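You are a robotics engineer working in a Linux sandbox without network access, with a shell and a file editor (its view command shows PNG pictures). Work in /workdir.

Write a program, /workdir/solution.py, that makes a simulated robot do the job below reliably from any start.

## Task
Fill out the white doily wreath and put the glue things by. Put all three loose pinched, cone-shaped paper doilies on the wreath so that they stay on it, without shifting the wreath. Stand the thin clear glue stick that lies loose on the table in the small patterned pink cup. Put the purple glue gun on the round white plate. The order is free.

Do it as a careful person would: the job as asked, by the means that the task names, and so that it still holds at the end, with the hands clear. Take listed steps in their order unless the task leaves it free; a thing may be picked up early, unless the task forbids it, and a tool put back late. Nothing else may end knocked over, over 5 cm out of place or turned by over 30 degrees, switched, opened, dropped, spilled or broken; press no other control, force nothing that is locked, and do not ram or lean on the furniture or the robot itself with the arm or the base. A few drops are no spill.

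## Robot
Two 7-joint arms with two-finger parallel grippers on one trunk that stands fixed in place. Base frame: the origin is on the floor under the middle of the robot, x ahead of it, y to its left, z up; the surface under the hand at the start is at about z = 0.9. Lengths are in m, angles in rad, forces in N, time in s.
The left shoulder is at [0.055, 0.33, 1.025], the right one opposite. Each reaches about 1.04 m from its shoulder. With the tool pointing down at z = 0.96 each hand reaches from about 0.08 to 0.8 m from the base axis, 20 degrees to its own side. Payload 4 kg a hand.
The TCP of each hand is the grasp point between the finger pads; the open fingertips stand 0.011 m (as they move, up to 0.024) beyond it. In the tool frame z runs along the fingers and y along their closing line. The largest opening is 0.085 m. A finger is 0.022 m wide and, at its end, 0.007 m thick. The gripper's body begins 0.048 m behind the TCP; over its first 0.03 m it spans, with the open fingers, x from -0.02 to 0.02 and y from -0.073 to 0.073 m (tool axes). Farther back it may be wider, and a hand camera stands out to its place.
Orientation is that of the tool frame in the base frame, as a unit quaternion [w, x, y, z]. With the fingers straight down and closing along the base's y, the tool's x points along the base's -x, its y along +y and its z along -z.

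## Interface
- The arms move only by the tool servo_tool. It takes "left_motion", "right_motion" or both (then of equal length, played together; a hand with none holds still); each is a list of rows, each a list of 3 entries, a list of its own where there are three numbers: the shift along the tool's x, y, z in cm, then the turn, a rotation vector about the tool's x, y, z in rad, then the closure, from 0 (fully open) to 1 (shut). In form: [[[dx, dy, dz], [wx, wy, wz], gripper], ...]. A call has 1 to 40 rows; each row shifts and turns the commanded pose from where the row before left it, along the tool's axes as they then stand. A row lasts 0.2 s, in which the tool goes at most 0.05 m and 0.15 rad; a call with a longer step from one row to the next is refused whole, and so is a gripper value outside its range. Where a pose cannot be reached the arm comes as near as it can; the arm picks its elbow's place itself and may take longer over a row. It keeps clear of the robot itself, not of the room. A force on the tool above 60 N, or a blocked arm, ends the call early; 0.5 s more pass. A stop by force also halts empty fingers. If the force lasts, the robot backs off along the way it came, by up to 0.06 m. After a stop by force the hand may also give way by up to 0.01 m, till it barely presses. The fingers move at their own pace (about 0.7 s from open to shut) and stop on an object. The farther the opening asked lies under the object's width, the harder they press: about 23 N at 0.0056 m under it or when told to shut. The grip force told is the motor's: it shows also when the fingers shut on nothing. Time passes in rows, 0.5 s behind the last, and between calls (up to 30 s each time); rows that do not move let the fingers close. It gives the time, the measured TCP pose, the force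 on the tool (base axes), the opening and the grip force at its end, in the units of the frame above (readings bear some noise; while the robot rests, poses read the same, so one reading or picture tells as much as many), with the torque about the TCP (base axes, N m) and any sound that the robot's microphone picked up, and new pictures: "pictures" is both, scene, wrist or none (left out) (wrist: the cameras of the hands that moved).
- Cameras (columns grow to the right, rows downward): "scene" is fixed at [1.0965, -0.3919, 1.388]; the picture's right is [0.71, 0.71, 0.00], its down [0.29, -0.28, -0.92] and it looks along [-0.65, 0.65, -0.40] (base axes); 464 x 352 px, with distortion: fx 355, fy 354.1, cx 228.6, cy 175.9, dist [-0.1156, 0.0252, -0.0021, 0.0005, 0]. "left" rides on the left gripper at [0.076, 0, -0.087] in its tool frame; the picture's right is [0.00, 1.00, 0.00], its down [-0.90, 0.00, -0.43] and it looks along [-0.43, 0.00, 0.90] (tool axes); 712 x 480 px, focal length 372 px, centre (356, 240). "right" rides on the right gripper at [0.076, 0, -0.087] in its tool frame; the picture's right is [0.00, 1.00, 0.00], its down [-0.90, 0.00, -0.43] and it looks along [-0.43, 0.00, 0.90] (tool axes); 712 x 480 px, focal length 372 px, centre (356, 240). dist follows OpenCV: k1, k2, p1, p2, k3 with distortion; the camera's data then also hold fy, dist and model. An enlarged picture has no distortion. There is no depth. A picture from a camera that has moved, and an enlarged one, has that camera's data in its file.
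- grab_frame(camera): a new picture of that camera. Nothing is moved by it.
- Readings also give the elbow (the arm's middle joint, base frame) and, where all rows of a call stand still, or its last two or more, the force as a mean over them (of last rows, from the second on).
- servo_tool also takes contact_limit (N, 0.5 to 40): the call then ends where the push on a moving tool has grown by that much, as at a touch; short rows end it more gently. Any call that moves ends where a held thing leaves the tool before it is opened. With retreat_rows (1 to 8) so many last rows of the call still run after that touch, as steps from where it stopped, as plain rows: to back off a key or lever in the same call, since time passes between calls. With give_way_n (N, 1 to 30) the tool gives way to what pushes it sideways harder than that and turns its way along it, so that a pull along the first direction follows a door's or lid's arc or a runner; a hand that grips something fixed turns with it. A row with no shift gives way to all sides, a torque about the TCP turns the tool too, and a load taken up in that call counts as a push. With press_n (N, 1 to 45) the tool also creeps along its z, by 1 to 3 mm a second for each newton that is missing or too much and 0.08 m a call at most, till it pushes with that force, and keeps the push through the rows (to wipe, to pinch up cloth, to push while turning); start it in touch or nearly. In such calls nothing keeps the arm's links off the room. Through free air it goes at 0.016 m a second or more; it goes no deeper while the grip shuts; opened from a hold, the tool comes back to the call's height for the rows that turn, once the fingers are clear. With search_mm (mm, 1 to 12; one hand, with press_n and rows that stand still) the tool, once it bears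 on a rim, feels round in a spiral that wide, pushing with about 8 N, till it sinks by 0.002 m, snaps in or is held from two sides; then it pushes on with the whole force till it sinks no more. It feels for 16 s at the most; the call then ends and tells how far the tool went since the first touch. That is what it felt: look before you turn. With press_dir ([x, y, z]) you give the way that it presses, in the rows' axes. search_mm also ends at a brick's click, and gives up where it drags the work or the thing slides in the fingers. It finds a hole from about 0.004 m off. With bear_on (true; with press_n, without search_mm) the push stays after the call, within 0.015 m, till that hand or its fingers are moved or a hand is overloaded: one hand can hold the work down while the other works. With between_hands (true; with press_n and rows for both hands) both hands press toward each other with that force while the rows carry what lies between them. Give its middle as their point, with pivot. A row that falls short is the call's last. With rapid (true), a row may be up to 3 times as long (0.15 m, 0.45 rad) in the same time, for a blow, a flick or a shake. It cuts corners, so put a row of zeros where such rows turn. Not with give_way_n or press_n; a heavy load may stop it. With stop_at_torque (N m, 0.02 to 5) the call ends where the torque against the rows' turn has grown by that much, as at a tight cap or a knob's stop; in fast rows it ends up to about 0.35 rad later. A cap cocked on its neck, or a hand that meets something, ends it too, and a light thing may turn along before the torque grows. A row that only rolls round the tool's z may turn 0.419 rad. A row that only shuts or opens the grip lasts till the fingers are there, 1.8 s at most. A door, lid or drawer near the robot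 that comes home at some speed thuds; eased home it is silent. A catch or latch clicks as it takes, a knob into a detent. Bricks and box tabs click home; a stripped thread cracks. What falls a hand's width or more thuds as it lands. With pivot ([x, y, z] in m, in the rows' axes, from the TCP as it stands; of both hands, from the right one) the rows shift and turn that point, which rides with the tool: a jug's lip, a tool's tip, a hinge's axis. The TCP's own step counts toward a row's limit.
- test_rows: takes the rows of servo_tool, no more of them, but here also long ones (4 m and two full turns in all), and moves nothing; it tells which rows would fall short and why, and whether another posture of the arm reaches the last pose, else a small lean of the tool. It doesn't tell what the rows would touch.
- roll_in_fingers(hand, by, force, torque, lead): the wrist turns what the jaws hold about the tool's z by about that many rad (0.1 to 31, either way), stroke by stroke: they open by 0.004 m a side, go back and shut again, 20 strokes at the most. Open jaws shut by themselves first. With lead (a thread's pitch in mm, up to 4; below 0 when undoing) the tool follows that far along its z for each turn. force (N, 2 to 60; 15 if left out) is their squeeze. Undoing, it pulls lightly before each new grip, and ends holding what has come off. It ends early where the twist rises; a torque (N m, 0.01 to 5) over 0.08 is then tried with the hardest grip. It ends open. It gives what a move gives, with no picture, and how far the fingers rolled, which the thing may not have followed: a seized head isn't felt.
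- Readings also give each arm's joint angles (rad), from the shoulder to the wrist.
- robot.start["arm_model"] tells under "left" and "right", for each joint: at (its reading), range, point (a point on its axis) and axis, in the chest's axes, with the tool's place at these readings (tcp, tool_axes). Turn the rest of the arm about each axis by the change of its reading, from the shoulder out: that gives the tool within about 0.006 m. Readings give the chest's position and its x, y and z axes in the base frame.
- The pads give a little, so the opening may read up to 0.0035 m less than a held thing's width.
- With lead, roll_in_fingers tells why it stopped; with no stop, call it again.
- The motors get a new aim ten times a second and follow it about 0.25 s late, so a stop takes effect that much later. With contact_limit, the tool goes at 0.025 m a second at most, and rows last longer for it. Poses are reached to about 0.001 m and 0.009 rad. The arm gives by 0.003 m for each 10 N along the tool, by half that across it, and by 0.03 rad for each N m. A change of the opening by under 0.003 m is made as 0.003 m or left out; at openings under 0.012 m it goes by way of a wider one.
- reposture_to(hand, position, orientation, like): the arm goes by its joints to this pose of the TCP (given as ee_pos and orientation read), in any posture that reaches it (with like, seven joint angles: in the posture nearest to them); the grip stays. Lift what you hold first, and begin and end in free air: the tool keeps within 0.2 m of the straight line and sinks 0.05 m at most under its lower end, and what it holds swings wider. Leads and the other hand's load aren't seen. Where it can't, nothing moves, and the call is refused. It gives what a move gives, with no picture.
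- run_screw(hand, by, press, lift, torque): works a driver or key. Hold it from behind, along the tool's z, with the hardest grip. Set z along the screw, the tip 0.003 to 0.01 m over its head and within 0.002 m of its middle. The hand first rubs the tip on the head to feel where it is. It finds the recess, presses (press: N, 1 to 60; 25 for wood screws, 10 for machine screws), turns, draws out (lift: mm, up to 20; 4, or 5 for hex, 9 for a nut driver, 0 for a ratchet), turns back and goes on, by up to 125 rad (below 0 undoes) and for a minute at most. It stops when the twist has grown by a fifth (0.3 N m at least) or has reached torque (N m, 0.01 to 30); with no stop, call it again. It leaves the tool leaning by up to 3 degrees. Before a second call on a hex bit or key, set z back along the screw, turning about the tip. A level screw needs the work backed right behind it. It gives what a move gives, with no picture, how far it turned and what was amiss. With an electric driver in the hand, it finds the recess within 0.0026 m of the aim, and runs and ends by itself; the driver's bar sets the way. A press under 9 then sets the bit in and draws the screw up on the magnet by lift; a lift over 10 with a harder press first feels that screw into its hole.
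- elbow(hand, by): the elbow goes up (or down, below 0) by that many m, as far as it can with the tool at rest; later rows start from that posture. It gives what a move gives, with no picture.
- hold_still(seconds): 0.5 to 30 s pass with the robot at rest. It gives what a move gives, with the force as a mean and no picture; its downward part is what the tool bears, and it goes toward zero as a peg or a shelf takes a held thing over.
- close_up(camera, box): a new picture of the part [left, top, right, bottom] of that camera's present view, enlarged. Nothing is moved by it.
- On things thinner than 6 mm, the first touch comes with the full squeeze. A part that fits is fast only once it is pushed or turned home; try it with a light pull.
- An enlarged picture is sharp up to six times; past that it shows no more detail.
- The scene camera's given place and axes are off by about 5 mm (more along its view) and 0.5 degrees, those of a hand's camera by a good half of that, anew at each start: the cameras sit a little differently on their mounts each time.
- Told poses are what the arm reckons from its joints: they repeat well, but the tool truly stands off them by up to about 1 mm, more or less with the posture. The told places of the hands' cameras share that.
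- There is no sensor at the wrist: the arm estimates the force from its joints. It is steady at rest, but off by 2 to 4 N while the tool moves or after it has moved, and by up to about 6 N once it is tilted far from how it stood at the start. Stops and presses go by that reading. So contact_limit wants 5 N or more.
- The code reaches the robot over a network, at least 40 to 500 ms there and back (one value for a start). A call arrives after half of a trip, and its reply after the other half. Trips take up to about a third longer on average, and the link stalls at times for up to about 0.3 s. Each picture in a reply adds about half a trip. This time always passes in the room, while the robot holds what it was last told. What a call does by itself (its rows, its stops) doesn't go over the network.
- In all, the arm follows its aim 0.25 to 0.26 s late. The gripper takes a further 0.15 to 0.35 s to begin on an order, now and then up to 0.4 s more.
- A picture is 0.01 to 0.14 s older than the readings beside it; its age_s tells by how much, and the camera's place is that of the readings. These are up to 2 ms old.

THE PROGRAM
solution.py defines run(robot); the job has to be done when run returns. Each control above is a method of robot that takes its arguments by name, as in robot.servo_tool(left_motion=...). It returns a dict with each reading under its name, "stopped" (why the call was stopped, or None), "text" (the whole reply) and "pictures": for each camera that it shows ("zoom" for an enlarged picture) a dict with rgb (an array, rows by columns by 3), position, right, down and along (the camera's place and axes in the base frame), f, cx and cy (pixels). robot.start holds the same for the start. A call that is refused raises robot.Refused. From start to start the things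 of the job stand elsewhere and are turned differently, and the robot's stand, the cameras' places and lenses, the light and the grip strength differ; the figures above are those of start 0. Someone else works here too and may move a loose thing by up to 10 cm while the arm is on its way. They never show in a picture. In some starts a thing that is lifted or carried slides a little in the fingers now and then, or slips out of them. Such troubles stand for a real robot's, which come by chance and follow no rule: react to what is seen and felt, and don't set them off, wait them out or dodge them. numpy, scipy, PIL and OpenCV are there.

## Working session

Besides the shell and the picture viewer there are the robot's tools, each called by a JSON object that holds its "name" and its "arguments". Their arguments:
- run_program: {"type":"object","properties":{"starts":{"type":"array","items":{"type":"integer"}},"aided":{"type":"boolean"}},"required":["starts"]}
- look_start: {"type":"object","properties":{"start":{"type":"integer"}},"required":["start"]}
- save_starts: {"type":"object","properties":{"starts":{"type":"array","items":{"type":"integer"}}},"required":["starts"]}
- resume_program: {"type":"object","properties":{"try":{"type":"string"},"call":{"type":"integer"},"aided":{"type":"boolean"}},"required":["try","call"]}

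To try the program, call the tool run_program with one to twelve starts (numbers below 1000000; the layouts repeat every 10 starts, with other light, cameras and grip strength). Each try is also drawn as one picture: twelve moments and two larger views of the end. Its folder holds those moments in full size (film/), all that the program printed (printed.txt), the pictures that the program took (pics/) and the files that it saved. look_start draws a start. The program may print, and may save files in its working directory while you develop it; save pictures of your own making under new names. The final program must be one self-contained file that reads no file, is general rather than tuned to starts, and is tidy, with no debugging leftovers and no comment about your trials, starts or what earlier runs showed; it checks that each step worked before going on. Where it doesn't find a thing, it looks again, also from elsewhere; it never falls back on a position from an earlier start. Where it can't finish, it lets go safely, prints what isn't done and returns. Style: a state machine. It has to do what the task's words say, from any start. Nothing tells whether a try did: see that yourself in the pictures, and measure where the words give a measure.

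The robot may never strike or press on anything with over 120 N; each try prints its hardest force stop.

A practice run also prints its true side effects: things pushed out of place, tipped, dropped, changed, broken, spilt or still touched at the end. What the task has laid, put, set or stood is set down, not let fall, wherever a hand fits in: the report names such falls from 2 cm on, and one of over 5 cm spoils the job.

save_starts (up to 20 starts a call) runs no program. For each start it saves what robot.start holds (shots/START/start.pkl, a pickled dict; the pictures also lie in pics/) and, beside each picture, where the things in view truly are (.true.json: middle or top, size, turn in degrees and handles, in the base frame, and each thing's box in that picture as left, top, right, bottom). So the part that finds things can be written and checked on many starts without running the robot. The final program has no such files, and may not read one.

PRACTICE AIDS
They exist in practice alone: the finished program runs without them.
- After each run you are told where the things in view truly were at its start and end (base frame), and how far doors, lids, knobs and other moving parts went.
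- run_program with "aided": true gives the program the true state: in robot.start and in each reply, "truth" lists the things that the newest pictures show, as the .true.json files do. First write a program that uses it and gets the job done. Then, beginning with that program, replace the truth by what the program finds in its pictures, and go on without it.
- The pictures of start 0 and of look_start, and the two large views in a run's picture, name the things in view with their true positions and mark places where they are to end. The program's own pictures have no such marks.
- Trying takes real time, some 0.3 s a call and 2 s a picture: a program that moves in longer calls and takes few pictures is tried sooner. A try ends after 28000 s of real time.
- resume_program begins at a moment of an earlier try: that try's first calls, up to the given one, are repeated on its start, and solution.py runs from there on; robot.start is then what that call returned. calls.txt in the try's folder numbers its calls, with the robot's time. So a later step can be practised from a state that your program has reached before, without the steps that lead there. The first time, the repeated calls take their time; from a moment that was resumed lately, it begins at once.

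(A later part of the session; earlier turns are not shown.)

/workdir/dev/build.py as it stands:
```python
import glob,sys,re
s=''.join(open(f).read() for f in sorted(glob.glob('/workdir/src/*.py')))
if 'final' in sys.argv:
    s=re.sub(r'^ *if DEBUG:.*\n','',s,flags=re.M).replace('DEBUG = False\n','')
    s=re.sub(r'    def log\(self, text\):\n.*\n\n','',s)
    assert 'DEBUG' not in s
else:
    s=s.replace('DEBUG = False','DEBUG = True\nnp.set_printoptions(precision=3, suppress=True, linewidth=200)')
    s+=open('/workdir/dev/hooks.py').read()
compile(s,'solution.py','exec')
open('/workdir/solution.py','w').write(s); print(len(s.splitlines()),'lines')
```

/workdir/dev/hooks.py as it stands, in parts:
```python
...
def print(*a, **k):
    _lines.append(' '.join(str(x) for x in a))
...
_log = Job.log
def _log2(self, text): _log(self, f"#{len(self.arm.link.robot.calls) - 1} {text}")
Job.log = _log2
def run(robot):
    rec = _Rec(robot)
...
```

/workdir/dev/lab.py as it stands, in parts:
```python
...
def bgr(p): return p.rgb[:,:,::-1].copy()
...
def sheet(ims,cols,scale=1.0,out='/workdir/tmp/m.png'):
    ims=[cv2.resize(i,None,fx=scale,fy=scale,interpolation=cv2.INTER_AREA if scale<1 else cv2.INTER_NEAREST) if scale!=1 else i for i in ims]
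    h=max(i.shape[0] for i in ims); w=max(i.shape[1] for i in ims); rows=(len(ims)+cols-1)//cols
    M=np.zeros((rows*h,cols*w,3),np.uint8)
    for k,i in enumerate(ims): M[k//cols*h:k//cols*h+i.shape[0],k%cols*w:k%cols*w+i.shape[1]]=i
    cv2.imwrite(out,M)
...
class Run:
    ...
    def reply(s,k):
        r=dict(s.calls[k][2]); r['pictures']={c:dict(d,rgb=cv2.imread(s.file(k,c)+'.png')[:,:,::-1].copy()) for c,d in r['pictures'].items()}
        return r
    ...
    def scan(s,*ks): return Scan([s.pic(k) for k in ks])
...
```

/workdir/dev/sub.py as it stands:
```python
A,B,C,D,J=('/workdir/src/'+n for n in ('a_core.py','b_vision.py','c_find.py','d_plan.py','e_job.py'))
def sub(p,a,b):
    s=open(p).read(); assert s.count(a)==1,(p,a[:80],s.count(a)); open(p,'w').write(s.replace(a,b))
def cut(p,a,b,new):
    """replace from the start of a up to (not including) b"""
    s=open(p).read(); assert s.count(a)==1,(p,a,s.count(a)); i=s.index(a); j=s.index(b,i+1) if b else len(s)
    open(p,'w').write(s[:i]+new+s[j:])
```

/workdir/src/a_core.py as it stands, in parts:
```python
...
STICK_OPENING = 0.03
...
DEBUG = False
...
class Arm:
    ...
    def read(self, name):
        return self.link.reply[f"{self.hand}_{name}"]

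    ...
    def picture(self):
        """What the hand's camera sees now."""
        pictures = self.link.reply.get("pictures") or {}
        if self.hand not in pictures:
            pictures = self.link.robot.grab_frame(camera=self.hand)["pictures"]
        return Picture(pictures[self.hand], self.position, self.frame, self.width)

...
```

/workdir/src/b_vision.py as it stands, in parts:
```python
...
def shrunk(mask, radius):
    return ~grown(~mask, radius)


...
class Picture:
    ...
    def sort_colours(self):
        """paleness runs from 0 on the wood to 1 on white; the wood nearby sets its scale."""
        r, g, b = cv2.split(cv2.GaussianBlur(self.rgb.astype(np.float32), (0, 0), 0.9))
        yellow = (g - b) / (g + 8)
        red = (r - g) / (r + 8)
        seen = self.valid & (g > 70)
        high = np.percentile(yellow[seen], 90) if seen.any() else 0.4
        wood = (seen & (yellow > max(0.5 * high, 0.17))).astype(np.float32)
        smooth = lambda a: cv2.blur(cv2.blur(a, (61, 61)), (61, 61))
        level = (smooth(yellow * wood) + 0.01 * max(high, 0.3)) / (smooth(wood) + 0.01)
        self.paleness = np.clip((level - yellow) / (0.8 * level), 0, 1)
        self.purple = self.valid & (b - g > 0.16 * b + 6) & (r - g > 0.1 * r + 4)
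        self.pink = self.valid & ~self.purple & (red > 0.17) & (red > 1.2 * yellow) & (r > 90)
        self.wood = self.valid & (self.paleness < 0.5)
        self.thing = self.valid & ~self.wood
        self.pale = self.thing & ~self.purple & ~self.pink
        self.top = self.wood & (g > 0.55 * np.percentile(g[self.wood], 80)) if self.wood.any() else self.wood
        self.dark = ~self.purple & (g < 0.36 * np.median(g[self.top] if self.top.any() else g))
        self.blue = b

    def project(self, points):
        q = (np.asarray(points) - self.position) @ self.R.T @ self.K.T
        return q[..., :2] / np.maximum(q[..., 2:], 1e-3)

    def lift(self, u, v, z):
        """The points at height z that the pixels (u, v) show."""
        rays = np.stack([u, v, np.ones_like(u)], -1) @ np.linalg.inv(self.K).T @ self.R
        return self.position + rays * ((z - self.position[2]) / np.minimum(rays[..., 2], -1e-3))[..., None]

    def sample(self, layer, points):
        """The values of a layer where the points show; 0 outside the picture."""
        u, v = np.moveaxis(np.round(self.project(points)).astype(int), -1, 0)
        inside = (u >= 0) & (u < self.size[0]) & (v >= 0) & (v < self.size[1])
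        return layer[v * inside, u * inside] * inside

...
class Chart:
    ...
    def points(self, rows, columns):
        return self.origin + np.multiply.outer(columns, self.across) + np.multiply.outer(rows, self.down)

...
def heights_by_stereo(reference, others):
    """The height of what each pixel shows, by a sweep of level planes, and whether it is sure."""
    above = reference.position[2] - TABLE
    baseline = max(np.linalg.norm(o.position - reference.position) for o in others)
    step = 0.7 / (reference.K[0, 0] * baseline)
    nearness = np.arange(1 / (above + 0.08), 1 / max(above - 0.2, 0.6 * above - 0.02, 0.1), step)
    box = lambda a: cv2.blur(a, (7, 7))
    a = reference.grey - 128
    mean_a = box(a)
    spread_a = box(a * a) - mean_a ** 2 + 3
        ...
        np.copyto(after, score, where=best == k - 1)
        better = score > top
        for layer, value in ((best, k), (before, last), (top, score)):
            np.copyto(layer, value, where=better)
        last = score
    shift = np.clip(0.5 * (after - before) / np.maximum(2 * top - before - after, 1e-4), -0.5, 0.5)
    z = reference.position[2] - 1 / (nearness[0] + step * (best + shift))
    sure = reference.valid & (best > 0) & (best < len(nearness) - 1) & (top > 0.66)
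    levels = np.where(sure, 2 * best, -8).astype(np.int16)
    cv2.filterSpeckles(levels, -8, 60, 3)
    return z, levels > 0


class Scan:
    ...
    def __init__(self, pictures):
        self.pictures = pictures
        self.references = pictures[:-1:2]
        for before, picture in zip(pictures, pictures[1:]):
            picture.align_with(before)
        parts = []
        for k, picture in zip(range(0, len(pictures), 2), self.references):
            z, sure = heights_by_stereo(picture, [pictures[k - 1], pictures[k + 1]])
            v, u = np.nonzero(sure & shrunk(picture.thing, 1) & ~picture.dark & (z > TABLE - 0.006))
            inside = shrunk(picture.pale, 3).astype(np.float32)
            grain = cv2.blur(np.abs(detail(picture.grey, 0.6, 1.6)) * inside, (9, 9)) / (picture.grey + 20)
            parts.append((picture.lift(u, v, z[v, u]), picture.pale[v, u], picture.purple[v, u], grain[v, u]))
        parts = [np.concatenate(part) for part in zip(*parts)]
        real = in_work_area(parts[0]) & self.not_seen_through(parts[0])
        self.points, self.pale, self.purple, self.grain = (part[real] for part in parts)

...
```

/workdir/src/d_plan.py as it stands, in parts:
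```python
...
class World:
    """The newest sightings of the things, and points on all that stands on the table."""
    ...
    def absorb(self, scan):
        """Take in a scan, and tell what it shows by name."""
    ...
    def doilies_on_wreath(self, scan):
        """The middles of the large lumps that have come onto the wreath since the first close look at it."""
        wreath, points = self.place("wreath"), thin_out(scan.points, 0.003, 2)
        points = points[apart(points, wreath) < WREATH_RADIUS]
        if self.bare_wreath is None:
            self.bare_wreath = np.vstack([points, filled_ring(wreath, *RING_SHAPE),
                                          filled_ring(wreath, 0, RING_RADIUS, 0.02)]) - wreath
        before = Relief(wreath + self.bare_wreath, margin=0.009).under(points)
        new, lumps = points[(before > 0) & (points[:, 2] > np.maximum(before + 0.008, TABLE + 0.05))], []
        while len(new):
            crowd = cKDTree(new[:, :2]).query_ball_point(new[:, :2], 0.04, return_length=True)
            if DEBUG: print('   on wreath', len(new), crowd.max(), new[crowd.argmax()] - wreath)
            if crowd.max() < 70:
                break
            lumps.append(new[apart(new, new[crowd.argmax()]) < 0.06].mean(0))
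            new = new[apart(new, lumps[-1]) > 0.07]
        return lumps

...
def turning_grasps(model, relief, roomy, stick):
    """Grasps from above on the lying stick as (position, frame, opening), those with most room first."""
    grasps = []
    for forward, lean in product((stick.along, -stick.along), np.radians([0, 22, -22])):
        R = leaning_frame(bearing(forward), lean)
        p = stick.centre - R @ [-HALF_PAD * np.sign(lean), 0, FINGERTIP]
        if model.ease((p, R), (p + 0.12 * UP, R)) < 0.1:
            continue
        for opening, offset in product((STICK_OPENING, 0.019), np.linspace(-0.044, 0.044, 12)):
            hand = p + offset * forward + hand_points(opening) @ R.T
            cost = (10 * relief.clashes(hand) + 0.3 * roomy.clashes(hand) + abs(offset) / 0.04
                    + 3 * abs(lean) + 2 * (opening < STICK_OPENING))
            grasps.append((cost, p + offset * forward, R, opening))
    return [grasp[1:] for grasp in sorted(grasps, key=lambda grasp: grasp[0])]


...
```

```bash
cd /workdir; cat > tmp/u5.py <<'E'
exec(open('/workdir/dev/lab.py').read())
ims=[]
r=Run('009_start2'); w=World()
for ks in ((6,7,8),(9,10,11),(12,13,14)):
    s=r.scan(*ks); p=s.references[0]; im=bgr(p)
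    m=(s.points[:,2]>0.985)&(s.points[:,0]<0.3)
    uv=np.round(p.project(s.points[m])).astype(int); im[uv[:,1],uv[:,0]]=(0,0,255); ims.append(im); print(m.sum())
r=Run('009_start7'); w=World(); DEBUG=True
s=r.scan(50,51,52); f=w.absorb(s); p=s.references[0]; im=bgr(p)
for d in f['doily']:
    uv=np.round(p.project(d.points)).astype(int); im[uv[:,1],uv[:,0]]=(0,0,255)
ims.append(im)
sheet(ims,2,0.95)
E
rm tmp/m.png; python3 tmp/u5.py | grep -v ^stick
```

```text
89
198
96
heap [0.6314 0.4511 0.97  ] 0.894198477268219
ring [0.6464 0.4331 0.98  ] 0.2307264804840088
plate [0.8525 0.8214 0.92  ] 0.2838292717933655
cup [0.6928 0.618  0.969 ] 0.10080374032258987 False 0.0
gun [0.282  0.4204 0.939 ] 0.9779023617811315 206 596
lump [0.5823 0.0473 0.9   ] 561 size 0.073 0.081 top 0.965 lace 0.0565 around 0.78
lump [0.625 0.16  0.9  ] 956 size 0.075 0.091 top 0.968 lace 0.0591 around 0.83
lump [0.7278 0.1476 0.9   ] 123 size 0.026 0.060 top 0.952 lace 0.0473 around 0.67
lump [0.7683 0.131  0.9   ] 381 size 0.049 0.073 top 0.970 lace 0.0281 around 0.86
```

View /workdir/tmp/m.png

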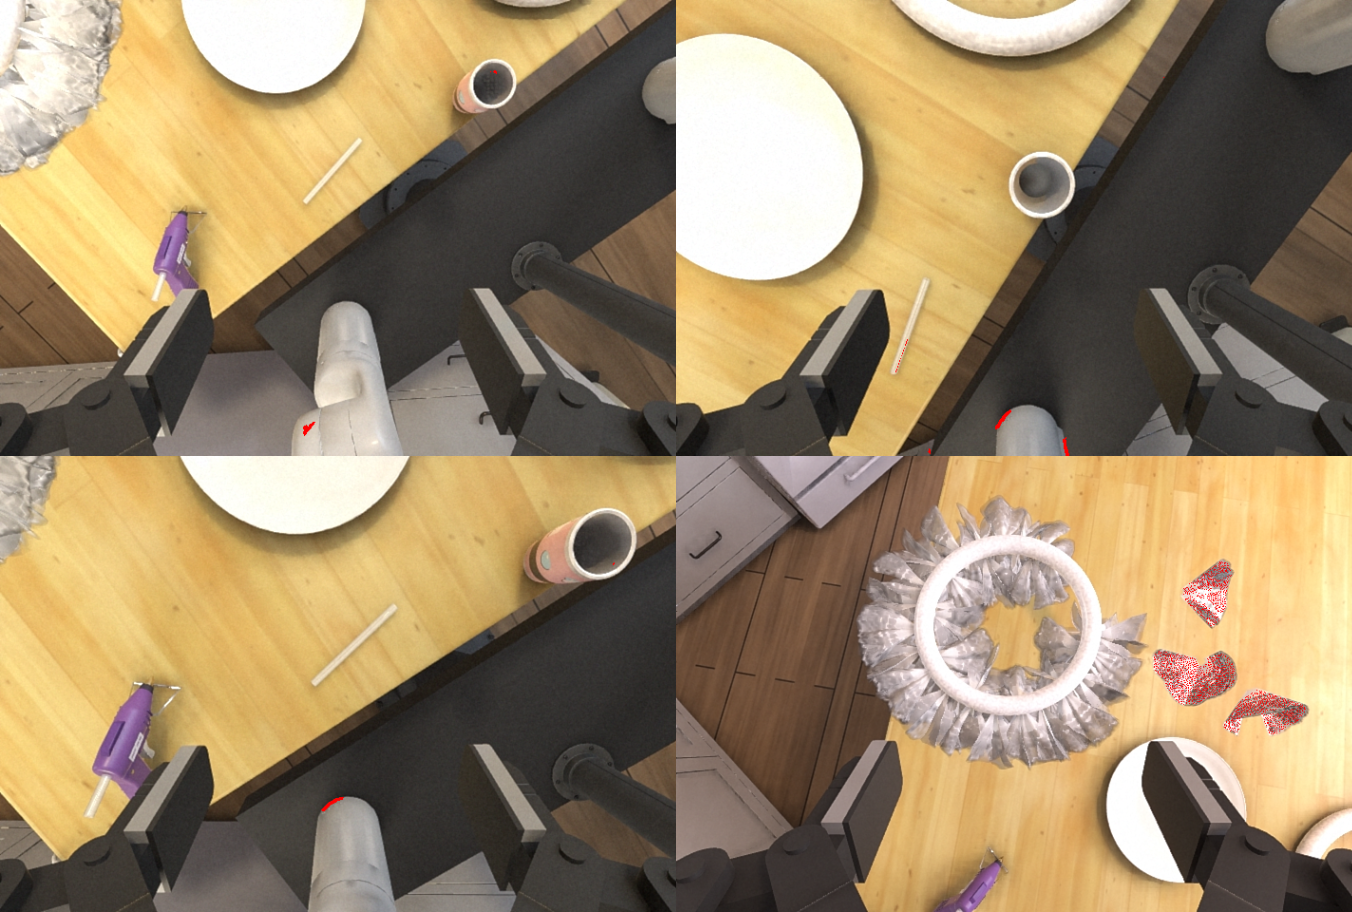

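```bash
cd /workdir; python3 - <<'E'
exec(open('/workdir/dev/sub.py').read())
sub(B,'''    levels = np.where(sure, 2 * best''','''    points = reference.lift(*np.indices(z.shape)[::-1], z)
    for other in others:
        sure &= other.sample(shrunk(other.valid, 3), points)
    levels = np.where(sure, 2 * best''')
sub(D,"if crowd.max() < 70:","if crowd.max() < 90:")
sub(D,"lumps[-1]) > 0.07]","lumps[-1]) > 0.085]")
E
python3 dev/build.py; python3 tmp/u8.py | grep -v still
```

```text
1470 lines
009_start0 stick [0.2015 0.0241 0.9   ] cup [0.1567 0.0072 0.9   ] high [[0.133, 0.326, 1.076], [0.136, 0.321, 1.087], [0.129, 0.332, 1.072], [0.129, 0.331, 1.085], [0.157, -0.003, 0.985], [0.173, 0.007, 0.995], [0.206, 0.329, 0.991], [0.206, 0.332, 0.987]]
  slanted False
  turn [([0.194, 0.067, 0.924], [-0.17, 0.99, 0.0]), ([0.209, 0.202, 0.924], [-0.17, 0.99, 0.0]), ([0.25, 0.187, 0.924], [0.77, 0.64, 0.0])] 0.019 0.3s
  stand [0.1751 0.0179 1.0042] [-0.6124 -0.3536 -0.7071] 29.999999999999996
009_start2 stick [0.2925 0.1779 0.9   ] cup [ 0.263  -0.0036  0.9   ] high [[0.143, 0.319, 1.08], [0.145, 0.314, 1.088], [0.156, 0.141, 1.004], [0.219, 0.115, 1.041], [0.22, 0.122, 1.042], [0.237, 0.233, 1.042], [0.252, 0.008, 0.986], [0.274, -0.002, 0.987], [0.273, 0.001, 0.992], [0.323, 0.358, 0.987], [0.318, 0.375, 0.985], [0.312, 0.392, 0.987], [0.31, 0.395, 0.991]]
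  slanted False
  turn [([0.295, 0.166, 0.924], [0.18, -0.98, 0.0]), ([0.43, 0.286, 0.924], [0.18, -0.98, 0.0]), ([0.43, 0.286, 0.924], [0.18, -0.98, 0.0])] 0.03 0.4s
  stand [0.2767 0.0127 1.0042] [-0.4545 -0.5417 -0.7071] 50.0
009_start7 stick [0.2417 0.2253 0.9   ] cup [0.2113 0.0553 0.9   ] high [[0.133, 0.167, 1.014], [0.133, 0.167, 1.023], [0.146, 0.196, 0.986], [0.22, 0.059, 0.994], [0.22, 0.063, 0.995], [0.258, 0.44, 0.987], [0.257, 0.443, 0.99]]
  slanted False
  turn [([0.242, 0.221, 0.924], [-0.17, 0.99, 0.0]), ([0.287, 0.281, 0.924], [-0.17, 0.99, 0.0]), ([0.285, 0.282, 0.924], [0.35, 0.94, 0.0])] 0.03 0.3s
  stand [0.225  0.0716 1.0042] [-0.4545 -0.5417 -0.7071] 50.0
009_start0
  laid 0 loose 3
   on wreath 968 525 [0.0233 0.1601 0.1035]
   on wreath 119 60 [-0.0869  0.0404  0.0525]
  laid 1 loose 2
   on wreath 1203 488 [0.0218 0.1638 0.104 ]
   on wreath 395 300 [-0.0782  0.0617  0.1364]
   on wreath 59 52 [-0.1856 -0.011   0.0544]
  laid 2 loose 1
   on wreath 1781 535 [0.0204 0.1597 0.106 ]
   on wreath 884 323 [-0.0972 -0.0992  0.0896]
   on wreath 383 308 [-0.082   0.0591  0.1418]
   on wreath 47 35 [-0.1836 -0.0203  0.0885]
  laid 3 loose 0
009_start2
  laid 0 loose 3
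   on wreath 67 21 [-0.1068 -0.0433  0.1132]
  laid 0 loose 4
  laid 0 loose 4
   on wreath 7 4 [-0.0081 -0.0869  0.074 ]
  laid 0 loose 4
009_start7
  laid 0 loose 4
   on wreath 326 189 [-0.0887  0.1074  0.1013]
   on wreath 21 19 [-0.1789  0.0635  0.0937]
  laid 1 loose 2
   on wreath 323 207 [-0.0913  0.106   0.1023]
   on wreath 3 2 [-0.0544  0.0155  0.0681]
  laid 1 loose 2
   on wreath 372 223 [-0.0885  0.1094  0.1029]
   on wreath 26 16 [-0.0082  0.082   0.1841]
  laid 1 loose 2
```

```bash
cd /workdir; python3 - <<'E'
exec(open('/workdir/dev/sub.py').read())
sub(B,'''    for other in others:
        sure &= other.sample(shrunk(other.valid, 3), points)
''','''    for picture in (reference, *others):
        sure &= picture.sample(picture.lit & shrunk(picture.valid, 3), points)
''')
sub(B,"        self.dark = ~self.purple & (g < 0.36 * np.median(g[self.top] if self.top.any() else g))\n",
"        self.lit = self.purple | self.thing & (g > 0.36 * np.median(g[self.top] if self.top.any() else g))\n")
sub(B," & ~picture.dark","")
sub(B,'''"""The height of what each pixel shows, by a sweep of level planes, and whether it is sure."""''','''"""The height of what each pixel shows, by a sweep of level planes, and where that is surely a thing's."""''')
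E
python3 dev/build.py; python3 tmp/u8.py | grep -v -e still -e 'on wreath'; sed -n 1,40p tmp/t5.py
```

```text
1470 lines
009_start0 stick [0.2015 0.0241 0.9   ] cup [0.1567 0.0072 0.9   ] high [[0.133, 0.326, 1.076], [0.136, 0.321, 1.087], [0.129, 0.332, 1.072], [0.129, 0.331, 1.085], [0.157, -0.003, 0.985], [0.206, 0.329, 0.991], [0.206, 0.332, 0.987]]
  slanted False
  turn [([0.194, 0.067, 0.924], [-0.17, 0.99, 0.0]), ([0.209, 0.202, 0.924], [-0.17, 0.99, 0.0]), ([0.25, 0.187, 0.924], [0.77, 0.64, 0.0])] 0.019 0.3s
  stand [0.1751 0.0179 1.0042] [-0.6124 -0.3536 -0.7071] 29.999999999999996
009_start2 stick [0.2925 0.1779 0.9   ] cup [ 0.263  -0.0036  0.9   ] high [[0.143, 0.319, 1.08], [0.145, 0.314, 1.088], [0.156, 0.142, 1.004], [0.252, 0.008, 0.986], [0.274, -0.002, 0.987], [0.273, 0.001, 0.992], [0.323, 0.358, 0.987], [0.323, 0.361, 0.985]]
  slanted False
  turn [([0.293, 0.174, 0.924], [-0.18, 0.98, 0.0]), ([0.323, 0.189, 0.924], [-0.18, 0.98, 0.0]), ([0.321, 0.189, 0.924], [0.34, 0.94, 0.0])] 0.03 0.2s
  stand [0.2767 0.0127 1.0042] [-0.4545 -0.5417 -0.7071] 50.0
009_start7 stick [0.2417 0.2253 0.9   ] cup [0.2113 0.0553 0.9   ] high [[0.146, 0.196, 0.986], [0.259, 0.44, 0.987]]
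  slanted False
  turn [([0.242, 0.221, 0.924], [-0.17, 0.99, 0.0]), ([0.272, 0.251, 0.924], [-0.17, 0.99, 0.0]), ([0.271, 0.251, 0.924], [0.09, 1.0, 0.0])] 0.03 0.1s
  stand [0.225  0.0716 1.0042] [-0.4545 -0.5417 -0.7071] 50.0
009_start0
  laid 0 loose 3
  laid 1 loose 2
  laid 2 loose 1
  laid 3 loose 0
009_start2
  laid 0 loose 3
  laid 0 loose 4
  laid 0 loose 4
  laid 0 loose 4
009_start7
  laid 0 loose 4
  laid 1 loose 2
  laid 1 loose 2
  laid 1 loose 2
exec(open('/workdir/dev/lab.py').read())
DEBUG=True
sets=[('004_start0',(5,6,7)),('004_start0',(11,13,14))]+[('006_start9',s) for s in [(4,5,6),(7,9,10),(11,12,14),(47,49,50),(51,53,54),(65,67,68)]]+[('006_start1',s) for s in [(4,5,6),(7,9,10),(11,12,14),(45,47,48),(49,51,52),(63,64,66)]]+[('006_start3',s) for s in [(4,5,6),(7,9,10),(11,12,14),(46,48,49),(50,52,53),(64,65,67)]]
W={'004_start0':(0.593,0.341),'006_start9':(0.693,0.441),'006_start1':(0.593,0.341),'006_start3':(0.643,0.391)}
PL={'004_start0':(0.38,0.06),'006_start9':(0.48,0.16),'006_start1':(0.384,0.01),'006_start3':(0.43,0.11)}
CU={"004_start0":(0.162,0.011),"006_start9":(0.286,0.136),"006_start1":(0.166,-0.062),"006_start3":(0.248,0.084)}
for run,s in sets:
    print('==',run,s); T=[time.time()]
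    P=pics(run,s); sc=Scan(P); T.append(time.time())
    find_wreath(sc); T.append(time.time())
    find_plate(P[0]); T.append(time.time())
    find_cup(P[0]); T.append(time.time())
    find_stick(P[0]); T.append(time.time())
    find_gun(sc); T.append(time.time())
    find_doilies(sc,W[run],PL[run],CU[run]); T.append(time.time())
print(np.diff(T))
```

```bash
cd /workdir; python3 - <<'E'
exec(open('/workdir/dev/sub.py').read())
sub(D,"product((STICK_OPENING, 0.019)","product((STICK_OPENING, 0.021)")
sub(D,"+ 2 * (opening < STICK_OPENING))","+ 40 * (opening < STICK_OPENING))")
H='/workdir/dev/hooks.py'
sub(H,'''def _log2(self, text): _log(self, f"#{len(self.arm.link.robot.calls) - 1} {text}")''','''def _log2(self, text):
    _log(self, f"#{len(self.arm.link.robot.calls) - 1} {text}")
    if text == 'choose' and (self.arm.link.reply['t'] > 520 or sum(not l.startswith(('[', ' ', 'stick ', 'cup ', 'plate ', 'gun ', 'heap', 'ring', 'lump', 'held')) for l in _lines) > 4): raise TimeoutError('dev cap')''')
E
python3 dev/build.py
```

```text
1472 lines
```

{"name": "run_program", "arguments": {"starts": [0,2,4,5,6,9], "aided": true}}

```text
start 0: the program ran to its end; ended at 360 s after 126 calls; force stops 0; side effects: none; picture: runs/010_start0/film.png
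truly, at the start (base frame, m): pinched doily middle [0.583, 0.048, 0.919], its own corners [[0.555, 0.024, 0.962], [0.558, 0.092, 0.921], [0.569, 0.102, 0.906], [0.548, 0.022, 0.954]], 33% lying open; doily wreath middle [0.593, 0.341, 0.958], turned 0.0 degrees; pinched doily middle [0.55, -0.055, 0.922], its own corners [[0.516, -0.006, 0.932], [0.534, -0.1, 0.942], [0.534, -0.108, 0.929], [0.52, -0.009, 0.942]], 24% lying open; pinched doily middle [0.708, 0.048, 0.917], its own corners [[0.737, 0.021, 0.951], [0.667, 0.015, 0.906], [0.656, 0.026, 0.913], [0.749, 0.02, 0.942]], 32% lying open; glue stick middle [0.194, 0.126, 0.903], turned 100.0 degrees; candle cup top [0.162, 0.011, 0.904], turned 5.0 degrees; hot glue gun middle [0.228, 0.328, 0.92], turned -40.0 degrees; side plate middle [0.38, 0.06, 0.91], turned 0.0 degrees; glue stick in the gun middle [0.225, 0.33, 0.969], slid to 0.0 (shut 0.0, open 0.036); small cup middle [0.162, 0.011, 0.935], turned 5.0 degrees; bare foam ring middle [0.3, -0.24, 0.913], turned 0.0 degrees
truly, at the end (base frame, m): pinched doily middle [0.588, 0.471, 1.003], its own corners [[0.577, 0.419, 1.023], [0.549, 0.495, 1.025], [0.554, 0.515, 1.018], [0.569, 0.42, 1.014]], 38% lying open; doily wreath middle [0.593, 0.341, 0.958], turned 0.0 degrees; pinched doily middle [0.48, 0.419, 1.01], its own corners [[0.452, 0.464, 1.04], [0.47, 0.37, 1.024], [0.466, 0.365, 1.01], [0.46, 0.459, 1.048]], 27% lying open; pinched doily middle [0.485, 0.232, 0.995], its own corners [[0.513, 0.218, 1.037], [0.452, 0.191, 0.987], [0.438, 0.201, 0.989], [0.525, 0.216, 1.03]], 33% lying open; glue stick middle [0.154, 0.008, 0.955], turned 6.0 degrees; candle cup top [0.162, 0.011, 0.904], turned 5.0 degrees; hot glue gun middle [0.374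, 0.057, 0.926], turned -41.0 degrees; side plate middle [0.38, 0.06, 0.91], turned 0.0 degrees; spare ribbon middle [0.355, -0.43, 0.9], its own corners [[0.534, -0.454, 0.9], [0.535, -0.416, 0.9], [0.176, -0.406, 0.9], [0.175, -0.444, 0.9]], 100% lying open; glue drip tile middle [0.335, -0.53, 0.903], turned 0.0 degrees; glue stick in the gun middle [0.372, 0.06, 0.975], slid to 0.0 (shut 0.0, open 0.036); wooden craft stick middle [0.49, -0.5, 0.901], turned -2.0 degrees; wooden craft stick middle [0.49, -0.527, 0.901], turned 0.0 degrees; bare foam ring middle [0.3, -0.24, 0.913], turned 0.0 degrees; coral ribbon spool middle [0.205, -0.535, 0.913], turned 30.0 degrees; wooden craft stick middle [0.49, -0.554, 0.901], turned 2.0 degrees
truly, parts that move: glue stick in the gun slides from 0 (shut) to 36 (open) mm: 0 at the start, 0 to 0 on the way, 0 at the end; glue gun trigger slides from 0 (shut) to 8 (open) mm: -0 at the start, -0 to -0 on the way, -0 at the end
All done.
t 359.2 cpu 34

start 2: the program ran to its end; ended at 317 s after 132 calls; force stops 0; side effects: none; picture: runs/010_start2/film.png
truly, at the start (base frame, m): pinched doily middle [0.683, 0.098, 0.919], its own corners [[0.655, 0.074, 0.962], [0.658, 0.142, 0.921], [0.669, 0.152, 0.906], [0.648, 0.072, 0.954]], 33% lying open; doily wreath middle [0.693, 0.391, 0.958], turned 0.0 degrees; pinched doily middle [0.65, -0.005, 0.922], its own corners [[0.616, 0.044, 0.932], [0.634, -0.05, 0.942], [0.634, -0.058, 0.929], [0.62, 0.041, 0.942]], 24% lying open; pinched doily middle [0.808, 0.098, 0.917], its own corners [[0.837, 0.071, 0.951], [0.767, 0.065, 0.906], [0.756, 0.076, 0.913], [0.849, 0.07, 0.942]], 32% lying open; glue stick middle [0.294, 0.176, 0.903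], turned 100.0 degrees; candle cup top [0.263, -0.004, 0.904], turned -66.0 degrees; hot glue gun middle [0.328, 0.378, 0.92], turned -40.0 degrees; side plate middle [0.48, 0.11, 0.91], turned 0.0 degrees; glue stick in the gun middle [0.325, 0.38, 0.969], slid to 0.0 (shut 0.0, open 0.036); small cup middle [0.263, -0.004, 0.935], turned -66.0 degrees; bare foam ring middle [0.4, -0.19, 0.913], turned 0.0 degrees
truly, at the end (base frame, m): pinched doily middle [0.569, 0.47, 1.008], its own corners [[0.516, 0.454, 1.014], [0.569, 0.505, 1.045], [0.59, 0.51, 1.044], [0.514, 0.462, 1.009]], 39% lying open; doily wreath middle [0.693, 0.391, 0.958], turned 0.0 degrees; pinched doily middle [0.696, 0.539, 1.012], its own corners [[0.662, 0.579, 1.042], [0.691, 0.489, 1.027], [0.687, 0.484, 1.013], [0.67, 0.575, 1.05]], 27% lying open; pinched doily middle [0.577, 0.285, 0.997], its own corners [[0.602, 0.252, 1.029], [0.525, 0.269, 0.998], [0.523, 0.278, 1.006], [0.614, 0.247, 1.017]], 35% lying open; glue stick middle [0.264, -0.004, 0.955], turned 110.0 degrees; candle cup top [0.263, -0.004, 0.904], turned -66.0 degrees; hot glue gun middle [0.481, 0.11, 0.926], turned -41.0 degrees; side plate middle [0.48, 0.11, 0.91], turned 0.0 degrees; glue stick in the gun middle [0.479, 0.112, 0.975], slid to 0.0 (shut 0.0, open 0.036); coral ribbon spool middle [0.305, -0.485, 0.913], turned 30.0 degrees; glue drip tile middle [0.435, -0.48, 0.903], turned 0.0 degrees; spare ribbon middle [0.455, -0.38, 0.9], its own corners [[0.634, -0.404, 0.9], [0.635, -0.366, 0.9], [0.276, -0.356, 0.9], [0.275, -0.394, 0.9]], 100% lying open; turquoise ribbon spool middle [0.305, -0.6, 0.921], turned 30.0 degrees; jar of pearl beads middle [0.51, -0.6, 0.935], turned 0.0 degrees; bare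 foam ring middle [0.4, -0.19, 0.913], turned 0.0 degrees; wooden craft stick middle [0.59, -0.45, 0.901], turned -2.0 degrees
truly, parts that move: glue stick in the gun slides from 0 (shut) to 36 (open) mm: 0 at the start, 0 to 0 on the way, 0 at the end; glue gun trigger slides from 0 (shut) to 8 (open) mm: -0 at the start, -0 to -0 on the way, -0 at the end
All done.
t 316.8 cpu 37

start 4: the program ran to its end; ended at 419 s after 165 calls; force stops 0; side effects: none; picture: runs/010_start4/film.png
truly, at the start (base frame, m): pinched doily middle [0.583, 0.098, 0.919], its own corners [[0.555, 0.074, 0.962], [0.558, 0.142, 0.921], [0.569, 0.152, 0.906], [0.548, 0.072, 0.954]], 33% lying open; doily wreath middle [0.593, 0.391, 0.958], turned 0.0 degrees; pinched doily middle [0.55, -0.005, 0.922], its own corners [[0.516, 0.044, 0.932], [0.534, -0.05, 0.942], [0.534, -0.058, 0.929], [0.52, 0.041, 0.942]], 24% lying open; pinched doily middle [0.708, 0.098, 0.917], its own corners [[0.737, 0.071, 0.951], [0.667, 0.065, 0.906], [0.656, 0.076, 0.913], [0.749, 0.07, 0.942]], 32% lying open; glue stick middle [0.194, 0.176, 0.903], turned 100.0 degrees; candle cup top [0.21, 0.056, 0.904], turned 131.0 degrees; hot glue gun middle [0.228, 0.378, 0.92], turned -40.0 degrees; side plate middle [0.38, 0.11, 0.91], turned 0.0 degrees; small cup middle [0.21, 0.056, 0.935], turned 131.0 degrees; bare foam ring middle [0.3, -0.19, 0.913], turned 0.0 degrees
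truly, at the end (base frame, m): pinched doily middle [0.539, 0.526, 1.009], its own corners [[0.502, 0.511, 1.049], [0.557, 0.568, 1.031], [0.572, 0.573, 1.016], [0.496, 0.52, 1.044]], 37% lying open; doily wreath middle [0.593, 0.391, 0.958], turned 0.0 degrees; pinched doily middle [0.451, 0.432, 0.993], its own corners [[0.466, 0.442, 1.051], [0.406, 0.407, 0.985], [0.4, 0.417, 0.975], [0.467, 0.431, 1.05]], 28% lying open; pinched doily middle [0.496, 0.298, 1.006], its own corners [[0.525, 0.267, 1.036], [0.459, 0.264, 0.985], [0.447, 0.272, 0.992], [0.537, 0.269, 1.029]], 29% lying open; glue stick middle [0.212, 0.054, 0.955], turned 90.0 degrees; candle cup top [0.21, 0.056, 0.904], turned 131.0 degrees; hot glue gun middle [0.383, 0.108, 0.926], turned -41.0 degrees; side plate middle [0.38, 0.11, 0.91], turned 0.0 degrees; spare ribbon middle [0.355, -0.38, 0.9], its own corners [[0.534, -0.404, 0.9], [0.535, -0.366, 0.9], [0.176, -0.356, 0.9], [0.175, -0.394, 0.9]], 100% lying open; glue drip tile middle [0.335, -0.48, 0.903], turned 0.0 degrees; glue stick in the gun middle [0.381, 0.11, 0.975], slid to 0.0 (shut 0.0, open 0.036); jar of pearl beads middle [0.41, -0.6, 0.935], turned 0.0 degrees; wooden craft stick middle [0.49, -0.45, 0.901], turned -2.0 degrees; wooden craft stick middle [0.49, -0.477, 0.901], turned 0.0 degrees; coral ribbon spool middle [0.205, -0.485, 0.913], turned 30.0 degrees; wooden craft stick middle [0.49, -0.504, 0.901], turned 2.0 degrees
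truly, parts that move: glue stick in the gun slides from 0 (shut) to 36 (open) mm: 0 at the start, 0 to 0 on the way, 0 at the end; glue gun trigger slides from 0 (shut) to 8 (open) mm: -0 at the start, -0 to -0 on the way, -0 at the end
All done.
t 419.0 cpu 55

start 5: the program ran to its end; ended at 399 s after 134 calls; force stops 0; side effects: none; picture: runs/010_start5/film.png
truly, at the start (base frame, m): pinched doily middle [0.683, 0.148, 0.919], its own corners [[0.655, 0.124, 0.962], [0.658, 0.192, 0.921], [0.669, 0.202, 0.906], [0.648, 0.122, 0.954]], 33% lying open; doily wreath middle [0.693, 0.441, 0.958], turned 0.0 degrees; pinched doily middle [0.65, 0.045, 0.922], its own corners [[0.616, 0.094, 0.932], [0.634, 0.0, 0.942], [0.634, -0.008, 0.929], [0.62, 0.091, 0.942]], 24% lying open; pinched doily middle [0.808, 0.148, 0.917], its own corners [[0.837, 0.121, 0.951], [0.767, 0.115, 0.906], [0.756, 0.126, 0.913], [0.849, 0.12, 0.942]], 32% lying open; glue stick middle [0.294, 0.226, 0.903], turned 100.0 degrees; candle cup top [0.312, 0.089, 0.904], turned -159.0 degrees; hot glue gun middle [0.328, 0.428, 0.92], turned -40.0 degrees; side plate middle [0.48, 0.16, 0.91], turned 0.0 degrees; glue stick in the gun middle [0.325, 0.43, 0.969], slid to 0.0 (shut 0.0, open 0.036); small cup middle [0.312, 0.089, 0.935], turned -159.0 degrees; bare foam ring middle [0.4, -0.14, 0.913], turned 0.0 degrees
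truly, at the end (base frame, m): pinched doily middle [0.683, 0.148, 0.919], its own corners [[0.655, 0.124, 0.962], [0.658, 0.192, 0.921], [0.669, 0.202, 0.906], [0.648, 0.122, 0.954]], 33% lying open; doily wreath middle [0.693, 0.441, 0.958], turned 0.0 degrees; pinched doily middle [0.65, 0.045, 0.922], its own corners [[0.616, 0.094, 0.932], [0.634, 0.0, 0.942], [0.634, -0.008, 0.929], [0.62, 0.091, 0.942]], 24% lying open; pinched doily middle [0.808, 0.148, 0.917], its own corners [[0.837, 0.121, 0.951], [0.767, 0.115, 0.906], [0.756, 0.126, 0.913], [0.849, 0.12, 0.942]], 32% lying open; glue stick middle [0.319, 0.259, 0.903], turned 41.0 degrees; candle cup top [0.312, 0.089, 0.904], turned -159.0 degrees; hot glue gun middle [0.328, 0.428, 0.92], turned -40.0 degrees; side plate middle [0.48, 0.16, 0.91], turned 0.0 degrees; coral ribbon spool middle [0.305, -0.435, 0.913], turned 30.0 degrees; glue drip tile middle [0.435, -0.43, 0.903], turned 0.0 degrees; turquoise ribbon spool middle [0.305, -0.55, 0.921], turned 30.0 degrees; small cup middle [0.312, 0.089, 0.935], turned -159.0 degrees; spare ribbon middle [0.455, -0.33, 0.9], its own corners [[0.634, -0.354, 0.9], [0.635, -0.316, 0.9], [0.276, -0.306, 0.9], [0.275, -0.344, 0.9]], 100% lying open; jar of pearl beads middle [0.51, -0.55, 0.935], turned 0.0 degrees; wooden craft stick middle [0.59, -0.427, 0.901], turned 0.0 degrees; wooden craft stick middle [0.59, -0.4, 0.901], turned -2.0 degrees
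truly, parts that move: glue stick in the gun slides from 0 (shut) to 36 (open) mm: 0 at the start, 0 to 0 on the way, 0 at the end; glue gun trigger slides from 0 (shut) to 8 (open) mm: -0 at the start, -0 to -0 on the way, -0 at the end
stand_stick: the stick or the cup is not where it should be
stand_stick: the stick or the cup is not where it should be
stand_stick: the stick or the cup is not where it should be
stand_stick: the stick or the cup is not where it should be
stand_stick: the stick or the cup is not where it should be
Traceback (most recent call last):
  File "solution.py", line 1464, in run
    Job(rec).run()
    ~~~~~~~~~~~~^^
  File "solution.py", line 1102, in run
    if DEBUG: self.log(state.__name__)
              ~~~~~~~~^^^^^^^^^^^^^^^^
  File "solution.py", line 1459, in _log2
    if text == 'choose' and (self.arm.link.reply['t'] > 520 or sum(not l.startswith(('[', ' ', 'stick ', 'cup ', 'plate ', 'gun ', 'heap', 'ring', 'lump', 'held')) for l in _lines) > 4): raise TimeoutError('dev cap')
                                                                                                                                                                                           ^^^^^^^^^^^^^^^^^^^^^^^^^^^^^
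TimeoutError: dev cap

t 399.1 cpu 20

start 6: the program ran to its end; ended at 343 s after 145 calls; force stops 0; side effects: none; picture: runs/010_start6/film.png
truly, at the start (base frame, m): pinched doily middle [0.633, 0.048, 0.919], its own corners [[0.605, 0.024, 0.962], [0.608, 0.092, 0.921], [0.619, 0.102, 0.906], [0.598, 0.022, 0.954]], 33% lying open; doily wreath middle [0.643, 0.341, 0.958], turned 0.0 degrees; pinched doily middle [0.6, -0.055, 0.922], its own corners [[0.566, -0.006, 0.932], [0.584, -0.1, 0.942], [0.584, -0.108, 0.929], [0.57, -0.009, 0.942]], 24% lying open; pinched doily middle [0.758, 0.048, 0.917], its own corners [[0.787, 0.021, 0.951], [0.717, 0.015, 0.906], [0.706, 0.026, 0.913], [0.799, 0.02, 0.942]], 32% lying open; glue stick middle [0.244, 0.126, 0.903], turned 100.0 degrees; candle cup top [0.245, -0.056, 0.904], turned 140.0 degrees; hot glue gun middle [0.278, 0.328, 0.92], turned -40.0 degrees; side plate middle [0.43, 0.06, 0.91], turned 0.0 degrees; glue stick in the gun middle [0.275, 0.33, 0.969], slid to 0.0 (shut 0.0, open 0.036); small cup middle [0.245, -0.056, 0.935], turned 140.0 degrees; bare foam ring middle [0.35, -0.24, 0.913], turned 0.0 degrees
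truly, at the end (base frame, m): pinched doily middle [0.655, 0.39, 0.971], its own corners [[0.626, 0.417, 1.014], [0.623, 0.358, 0.939], [0.639, 0.348, 0.93], [0.623, 0.409, 1.012]], 31% lying open; doily wreath middle [0.642, 0.342, 0.958], turned -1.0 degrees; pinched doily middle [0.516, 0.404, 1.008], its own corners [[0.495, 0.443, 1.049], [0.49, 0.36, 1.0], [0.488, 0.362, 0.985], [0.499, 0.433, 1.055]], 27% lying open; pinched doily middle [0.533, 0.234, 0.995], its own corners [[0.56, 0.217, 1.037], [0.497, 0.195, 0.987], [0.484, 0.205, 0.989], [0.572, 0.215, 1.03]], 32% lying open; glue stick middle [0.242, -0.058, 0.955], turned -94.0 degrees; candle cup top [0.245, -0.056, 0.904], turned 140.0 degrees; hot glue gun middle [0.428, 0.058, 0.926], turned -43.0 degrees; side plate middle [0.43, 0.06, 0.91], turned 0.0 degrees; spare ribbon middle [0.405, -0.43, 0.9], its own corners [[0.584, -0.454, 0.9], [0.585, -0.416, 0.9], [0.226, -0.406, 0.9], [0.225, -0.444, 0.9]], 100% lying open; glue stick in the gun middle [0.426, 0.061, 0.975], slid to 0.0 (shut 0.0, open 0.036); glue drip tile middle [0.385, -0.53, 0.903], turned 0.0 degrees; coral ribbon spool middle [0.255, -0.535, 0.913], turned 30.0 degrees; bare foam ring middle [0.35, -0.24, 0.913], turned 0.0 degrees; glue gun trigger middle [0.423, 0.063, 0.931], slid to -0.0 (shut 0.0, open 0.008); wooden craft stick middle [0.54, -0.5, 0.901], turned -2.0 degrees; wooden craft stick middle [0.54, -0.527, 0.901], turned 0.0 degrees
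truly, parts that move: glue stick in the gun slides from 0 (shut) to 36 (open) mm: 0 at the start, 0 to 0 on the way, 0 at the end; glue gun trigger slides from 0 (shut) to 8 (open) mm: -0 at the start, -0 to -0 on the way, -0 at the end
turn_stick: a thing is no longer where it was seen
All done.
t 343.3 cpu 38

start 9: the program ran to its end; ended at 102 s after 53 calls; force stops 0; side effects: none; picture: runs/010_start9/film.png
truly, at the start (base frame, m): pinched doily middle [0.683, 0.148, 0.919], its own corners [[0.655, 0.124, 0.962], [0.658, 0.192, 0.921], [0.669, 0.202, 0.906], [0.648, 0.122, 0.954]], 33% lying open; doily wreath middle [0.693, 0.441, 0.958], turned 0.0 degrees; pinched doily middle [0.65, 0.045, 0.922], its own corners [[0.616, 0.094, 0.932], [0.634, 0.0, 0.942], [0.634, -0.008, 0.929], [0.62, 0.091, 0.942]], 24% lying open; pinched doily middle [0.808, 0.148, 0.917], its own corners [[0.837, 0.121, 0.951], [0.767, 0.115, 0.906], [0.756, 0.126, 0.913], [0.849, 0.12, 0.942]], 32% lying open; glue stick middle [0.294, 0.226, 0.903], turned 100.0 degrees; candle cup top [0.286, 0.136, 0.904], turned 2.0 degrees; hot glue gun middle [0.328, 0.428, 0.92], turned -40.0 degrees; side plate middle [0.48, 0.16, 0.91], turned 0.0 degrees; glue stick in the gun middle [0.325, 0.43, 0.969], slid to 0.0 (shut 0.0, open 0.036); glue gun trigger middle [0.323, 0.432, 0.925], slid to -0.0 (shut 0.0, open 0.008); bare foam ring middle [0.4, -0.14, 0.913], turned 0.0 degrees; small cup middle [0.286, 0.136, 0.935], turned 2.0 degrees; spare ribbon middle [0.455, -0.33, 0.9], its own corners [[0.634, -0.354, 0.9], [0.635, -0.316, 0.9], [0.276, -0.306, 0.9], [0.275, -0.344, 0.9]], 100% lying open
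truly, at the end (base frame, m): pinched doily middle [0.683, 0.148, 0.919], its own corners [[0.655, 0.124, 0.962], [0.658, 0.192, 0.921], [0.669, 0.202, 0.906], [0.648, 0.122, 0.954]], 33% lying open; doily wreath middle [0.693, 0.441, 0.958], turned 0.0 degrees; pinched doily middle [0.65, 0.045, 0.922], its own corners [[0.616, 0.094, 0.932], [0.634, 0.0, 0.942], [0.634, -0.008, 0.929], [0.62, 0.091, 0.942]], 24% lying open; pinched doily middle [0.808, 0.148, 0.917], its own corners [[0.837, 0.121, 0.951], [0.767, 0.115, 0.906], [0.756, 0.126, 0.913], [0.849, 0.12, 0.942]], 32% lying open; glue stick middle [0.294, 0.226, 0.903], turned 100.0 degrees; candle cup top [0.286, 0.136, 0.904], turned 2.0 degrees; hot glue gun middle [0.328, 0.428, 0.92], turned -40.0 degrees; side plate middle [0.48, 0.16, 0.91], turned 0.0 degrees; coral ribbon spool middle [0.305, -0.435, 0.913], turned 30.0 degrees; small cup middle [0.286, 0.136, 0.935], turned 2.0 degrees; glue drip tile middle [0.435, -0.43, 0.903], turned 0.0 degrees; turquoise ribbon spool middle [0.305, -0.55, 0.921], turned 30.0 degrees; spare ribbon middle [0.455, -0.33, 0.9], its own corners [[0.634, -0.354, 0.9], [0.635, -0.316, 0.9], [0.276, -0.306, 0.9], [0.275, -0.344, 0.9]], 100% lying open; jar of pearl beads middle [0.51, -0.55, 0.935], turned 0.0 degrees; wooden craft stick middle [0.59, -0.427, 0.901], turned 0.0 degrees; wooden craft stick middle [0.59, -0.4, 0.901], turned -2.0 degrees
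truly, parts that move: glue stick in the gun slides from 0 (shut) to 36 (open) mm: 0 at the start, 0 to 0 on the way, 0 at the end; glue gun trigger slides from 0 (shut) to 8 (open) mm: -0 at the start, -0 to -0 on the way, -0 at the end
look_at_stick: there is no room to turn the stick
look_at_stick: there is no room to turn the stick
look_at_stick: there is no room to turn the stick
look_at_stick: there is no room to turn the stick
look_at_stick: there is no room to turn the stick
Traceback (most recent call last):
  File "solution.py", line 1464, in run
    Job(rec).run()
    ~~~~~~~~~~~~^^
  File "solution.py", line 1102, in run
    if DEBUG: self.log(state.__name__)
              ~~~~~~~~^^^^^^^^^^^^^^^^
  File "solution.py", line 1459, in _log2
    if text == 'choose' and (self.arm.link.reply['t'] > 520 or sum(not l.startswith(('[', ' ', 'stick ', 'cup ', 'plate ', 'gun ', 'heap', 'ring', 'lump', 'held')) for l in _lines) > 4): raise TimeoutError('dev cap')
                                                                                                                                                                                           ^^^^^^^^^^^^^^^^^^^^^^^^^^^^^
TimeoutError: dev cap

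t 101.5 cpu 16
```

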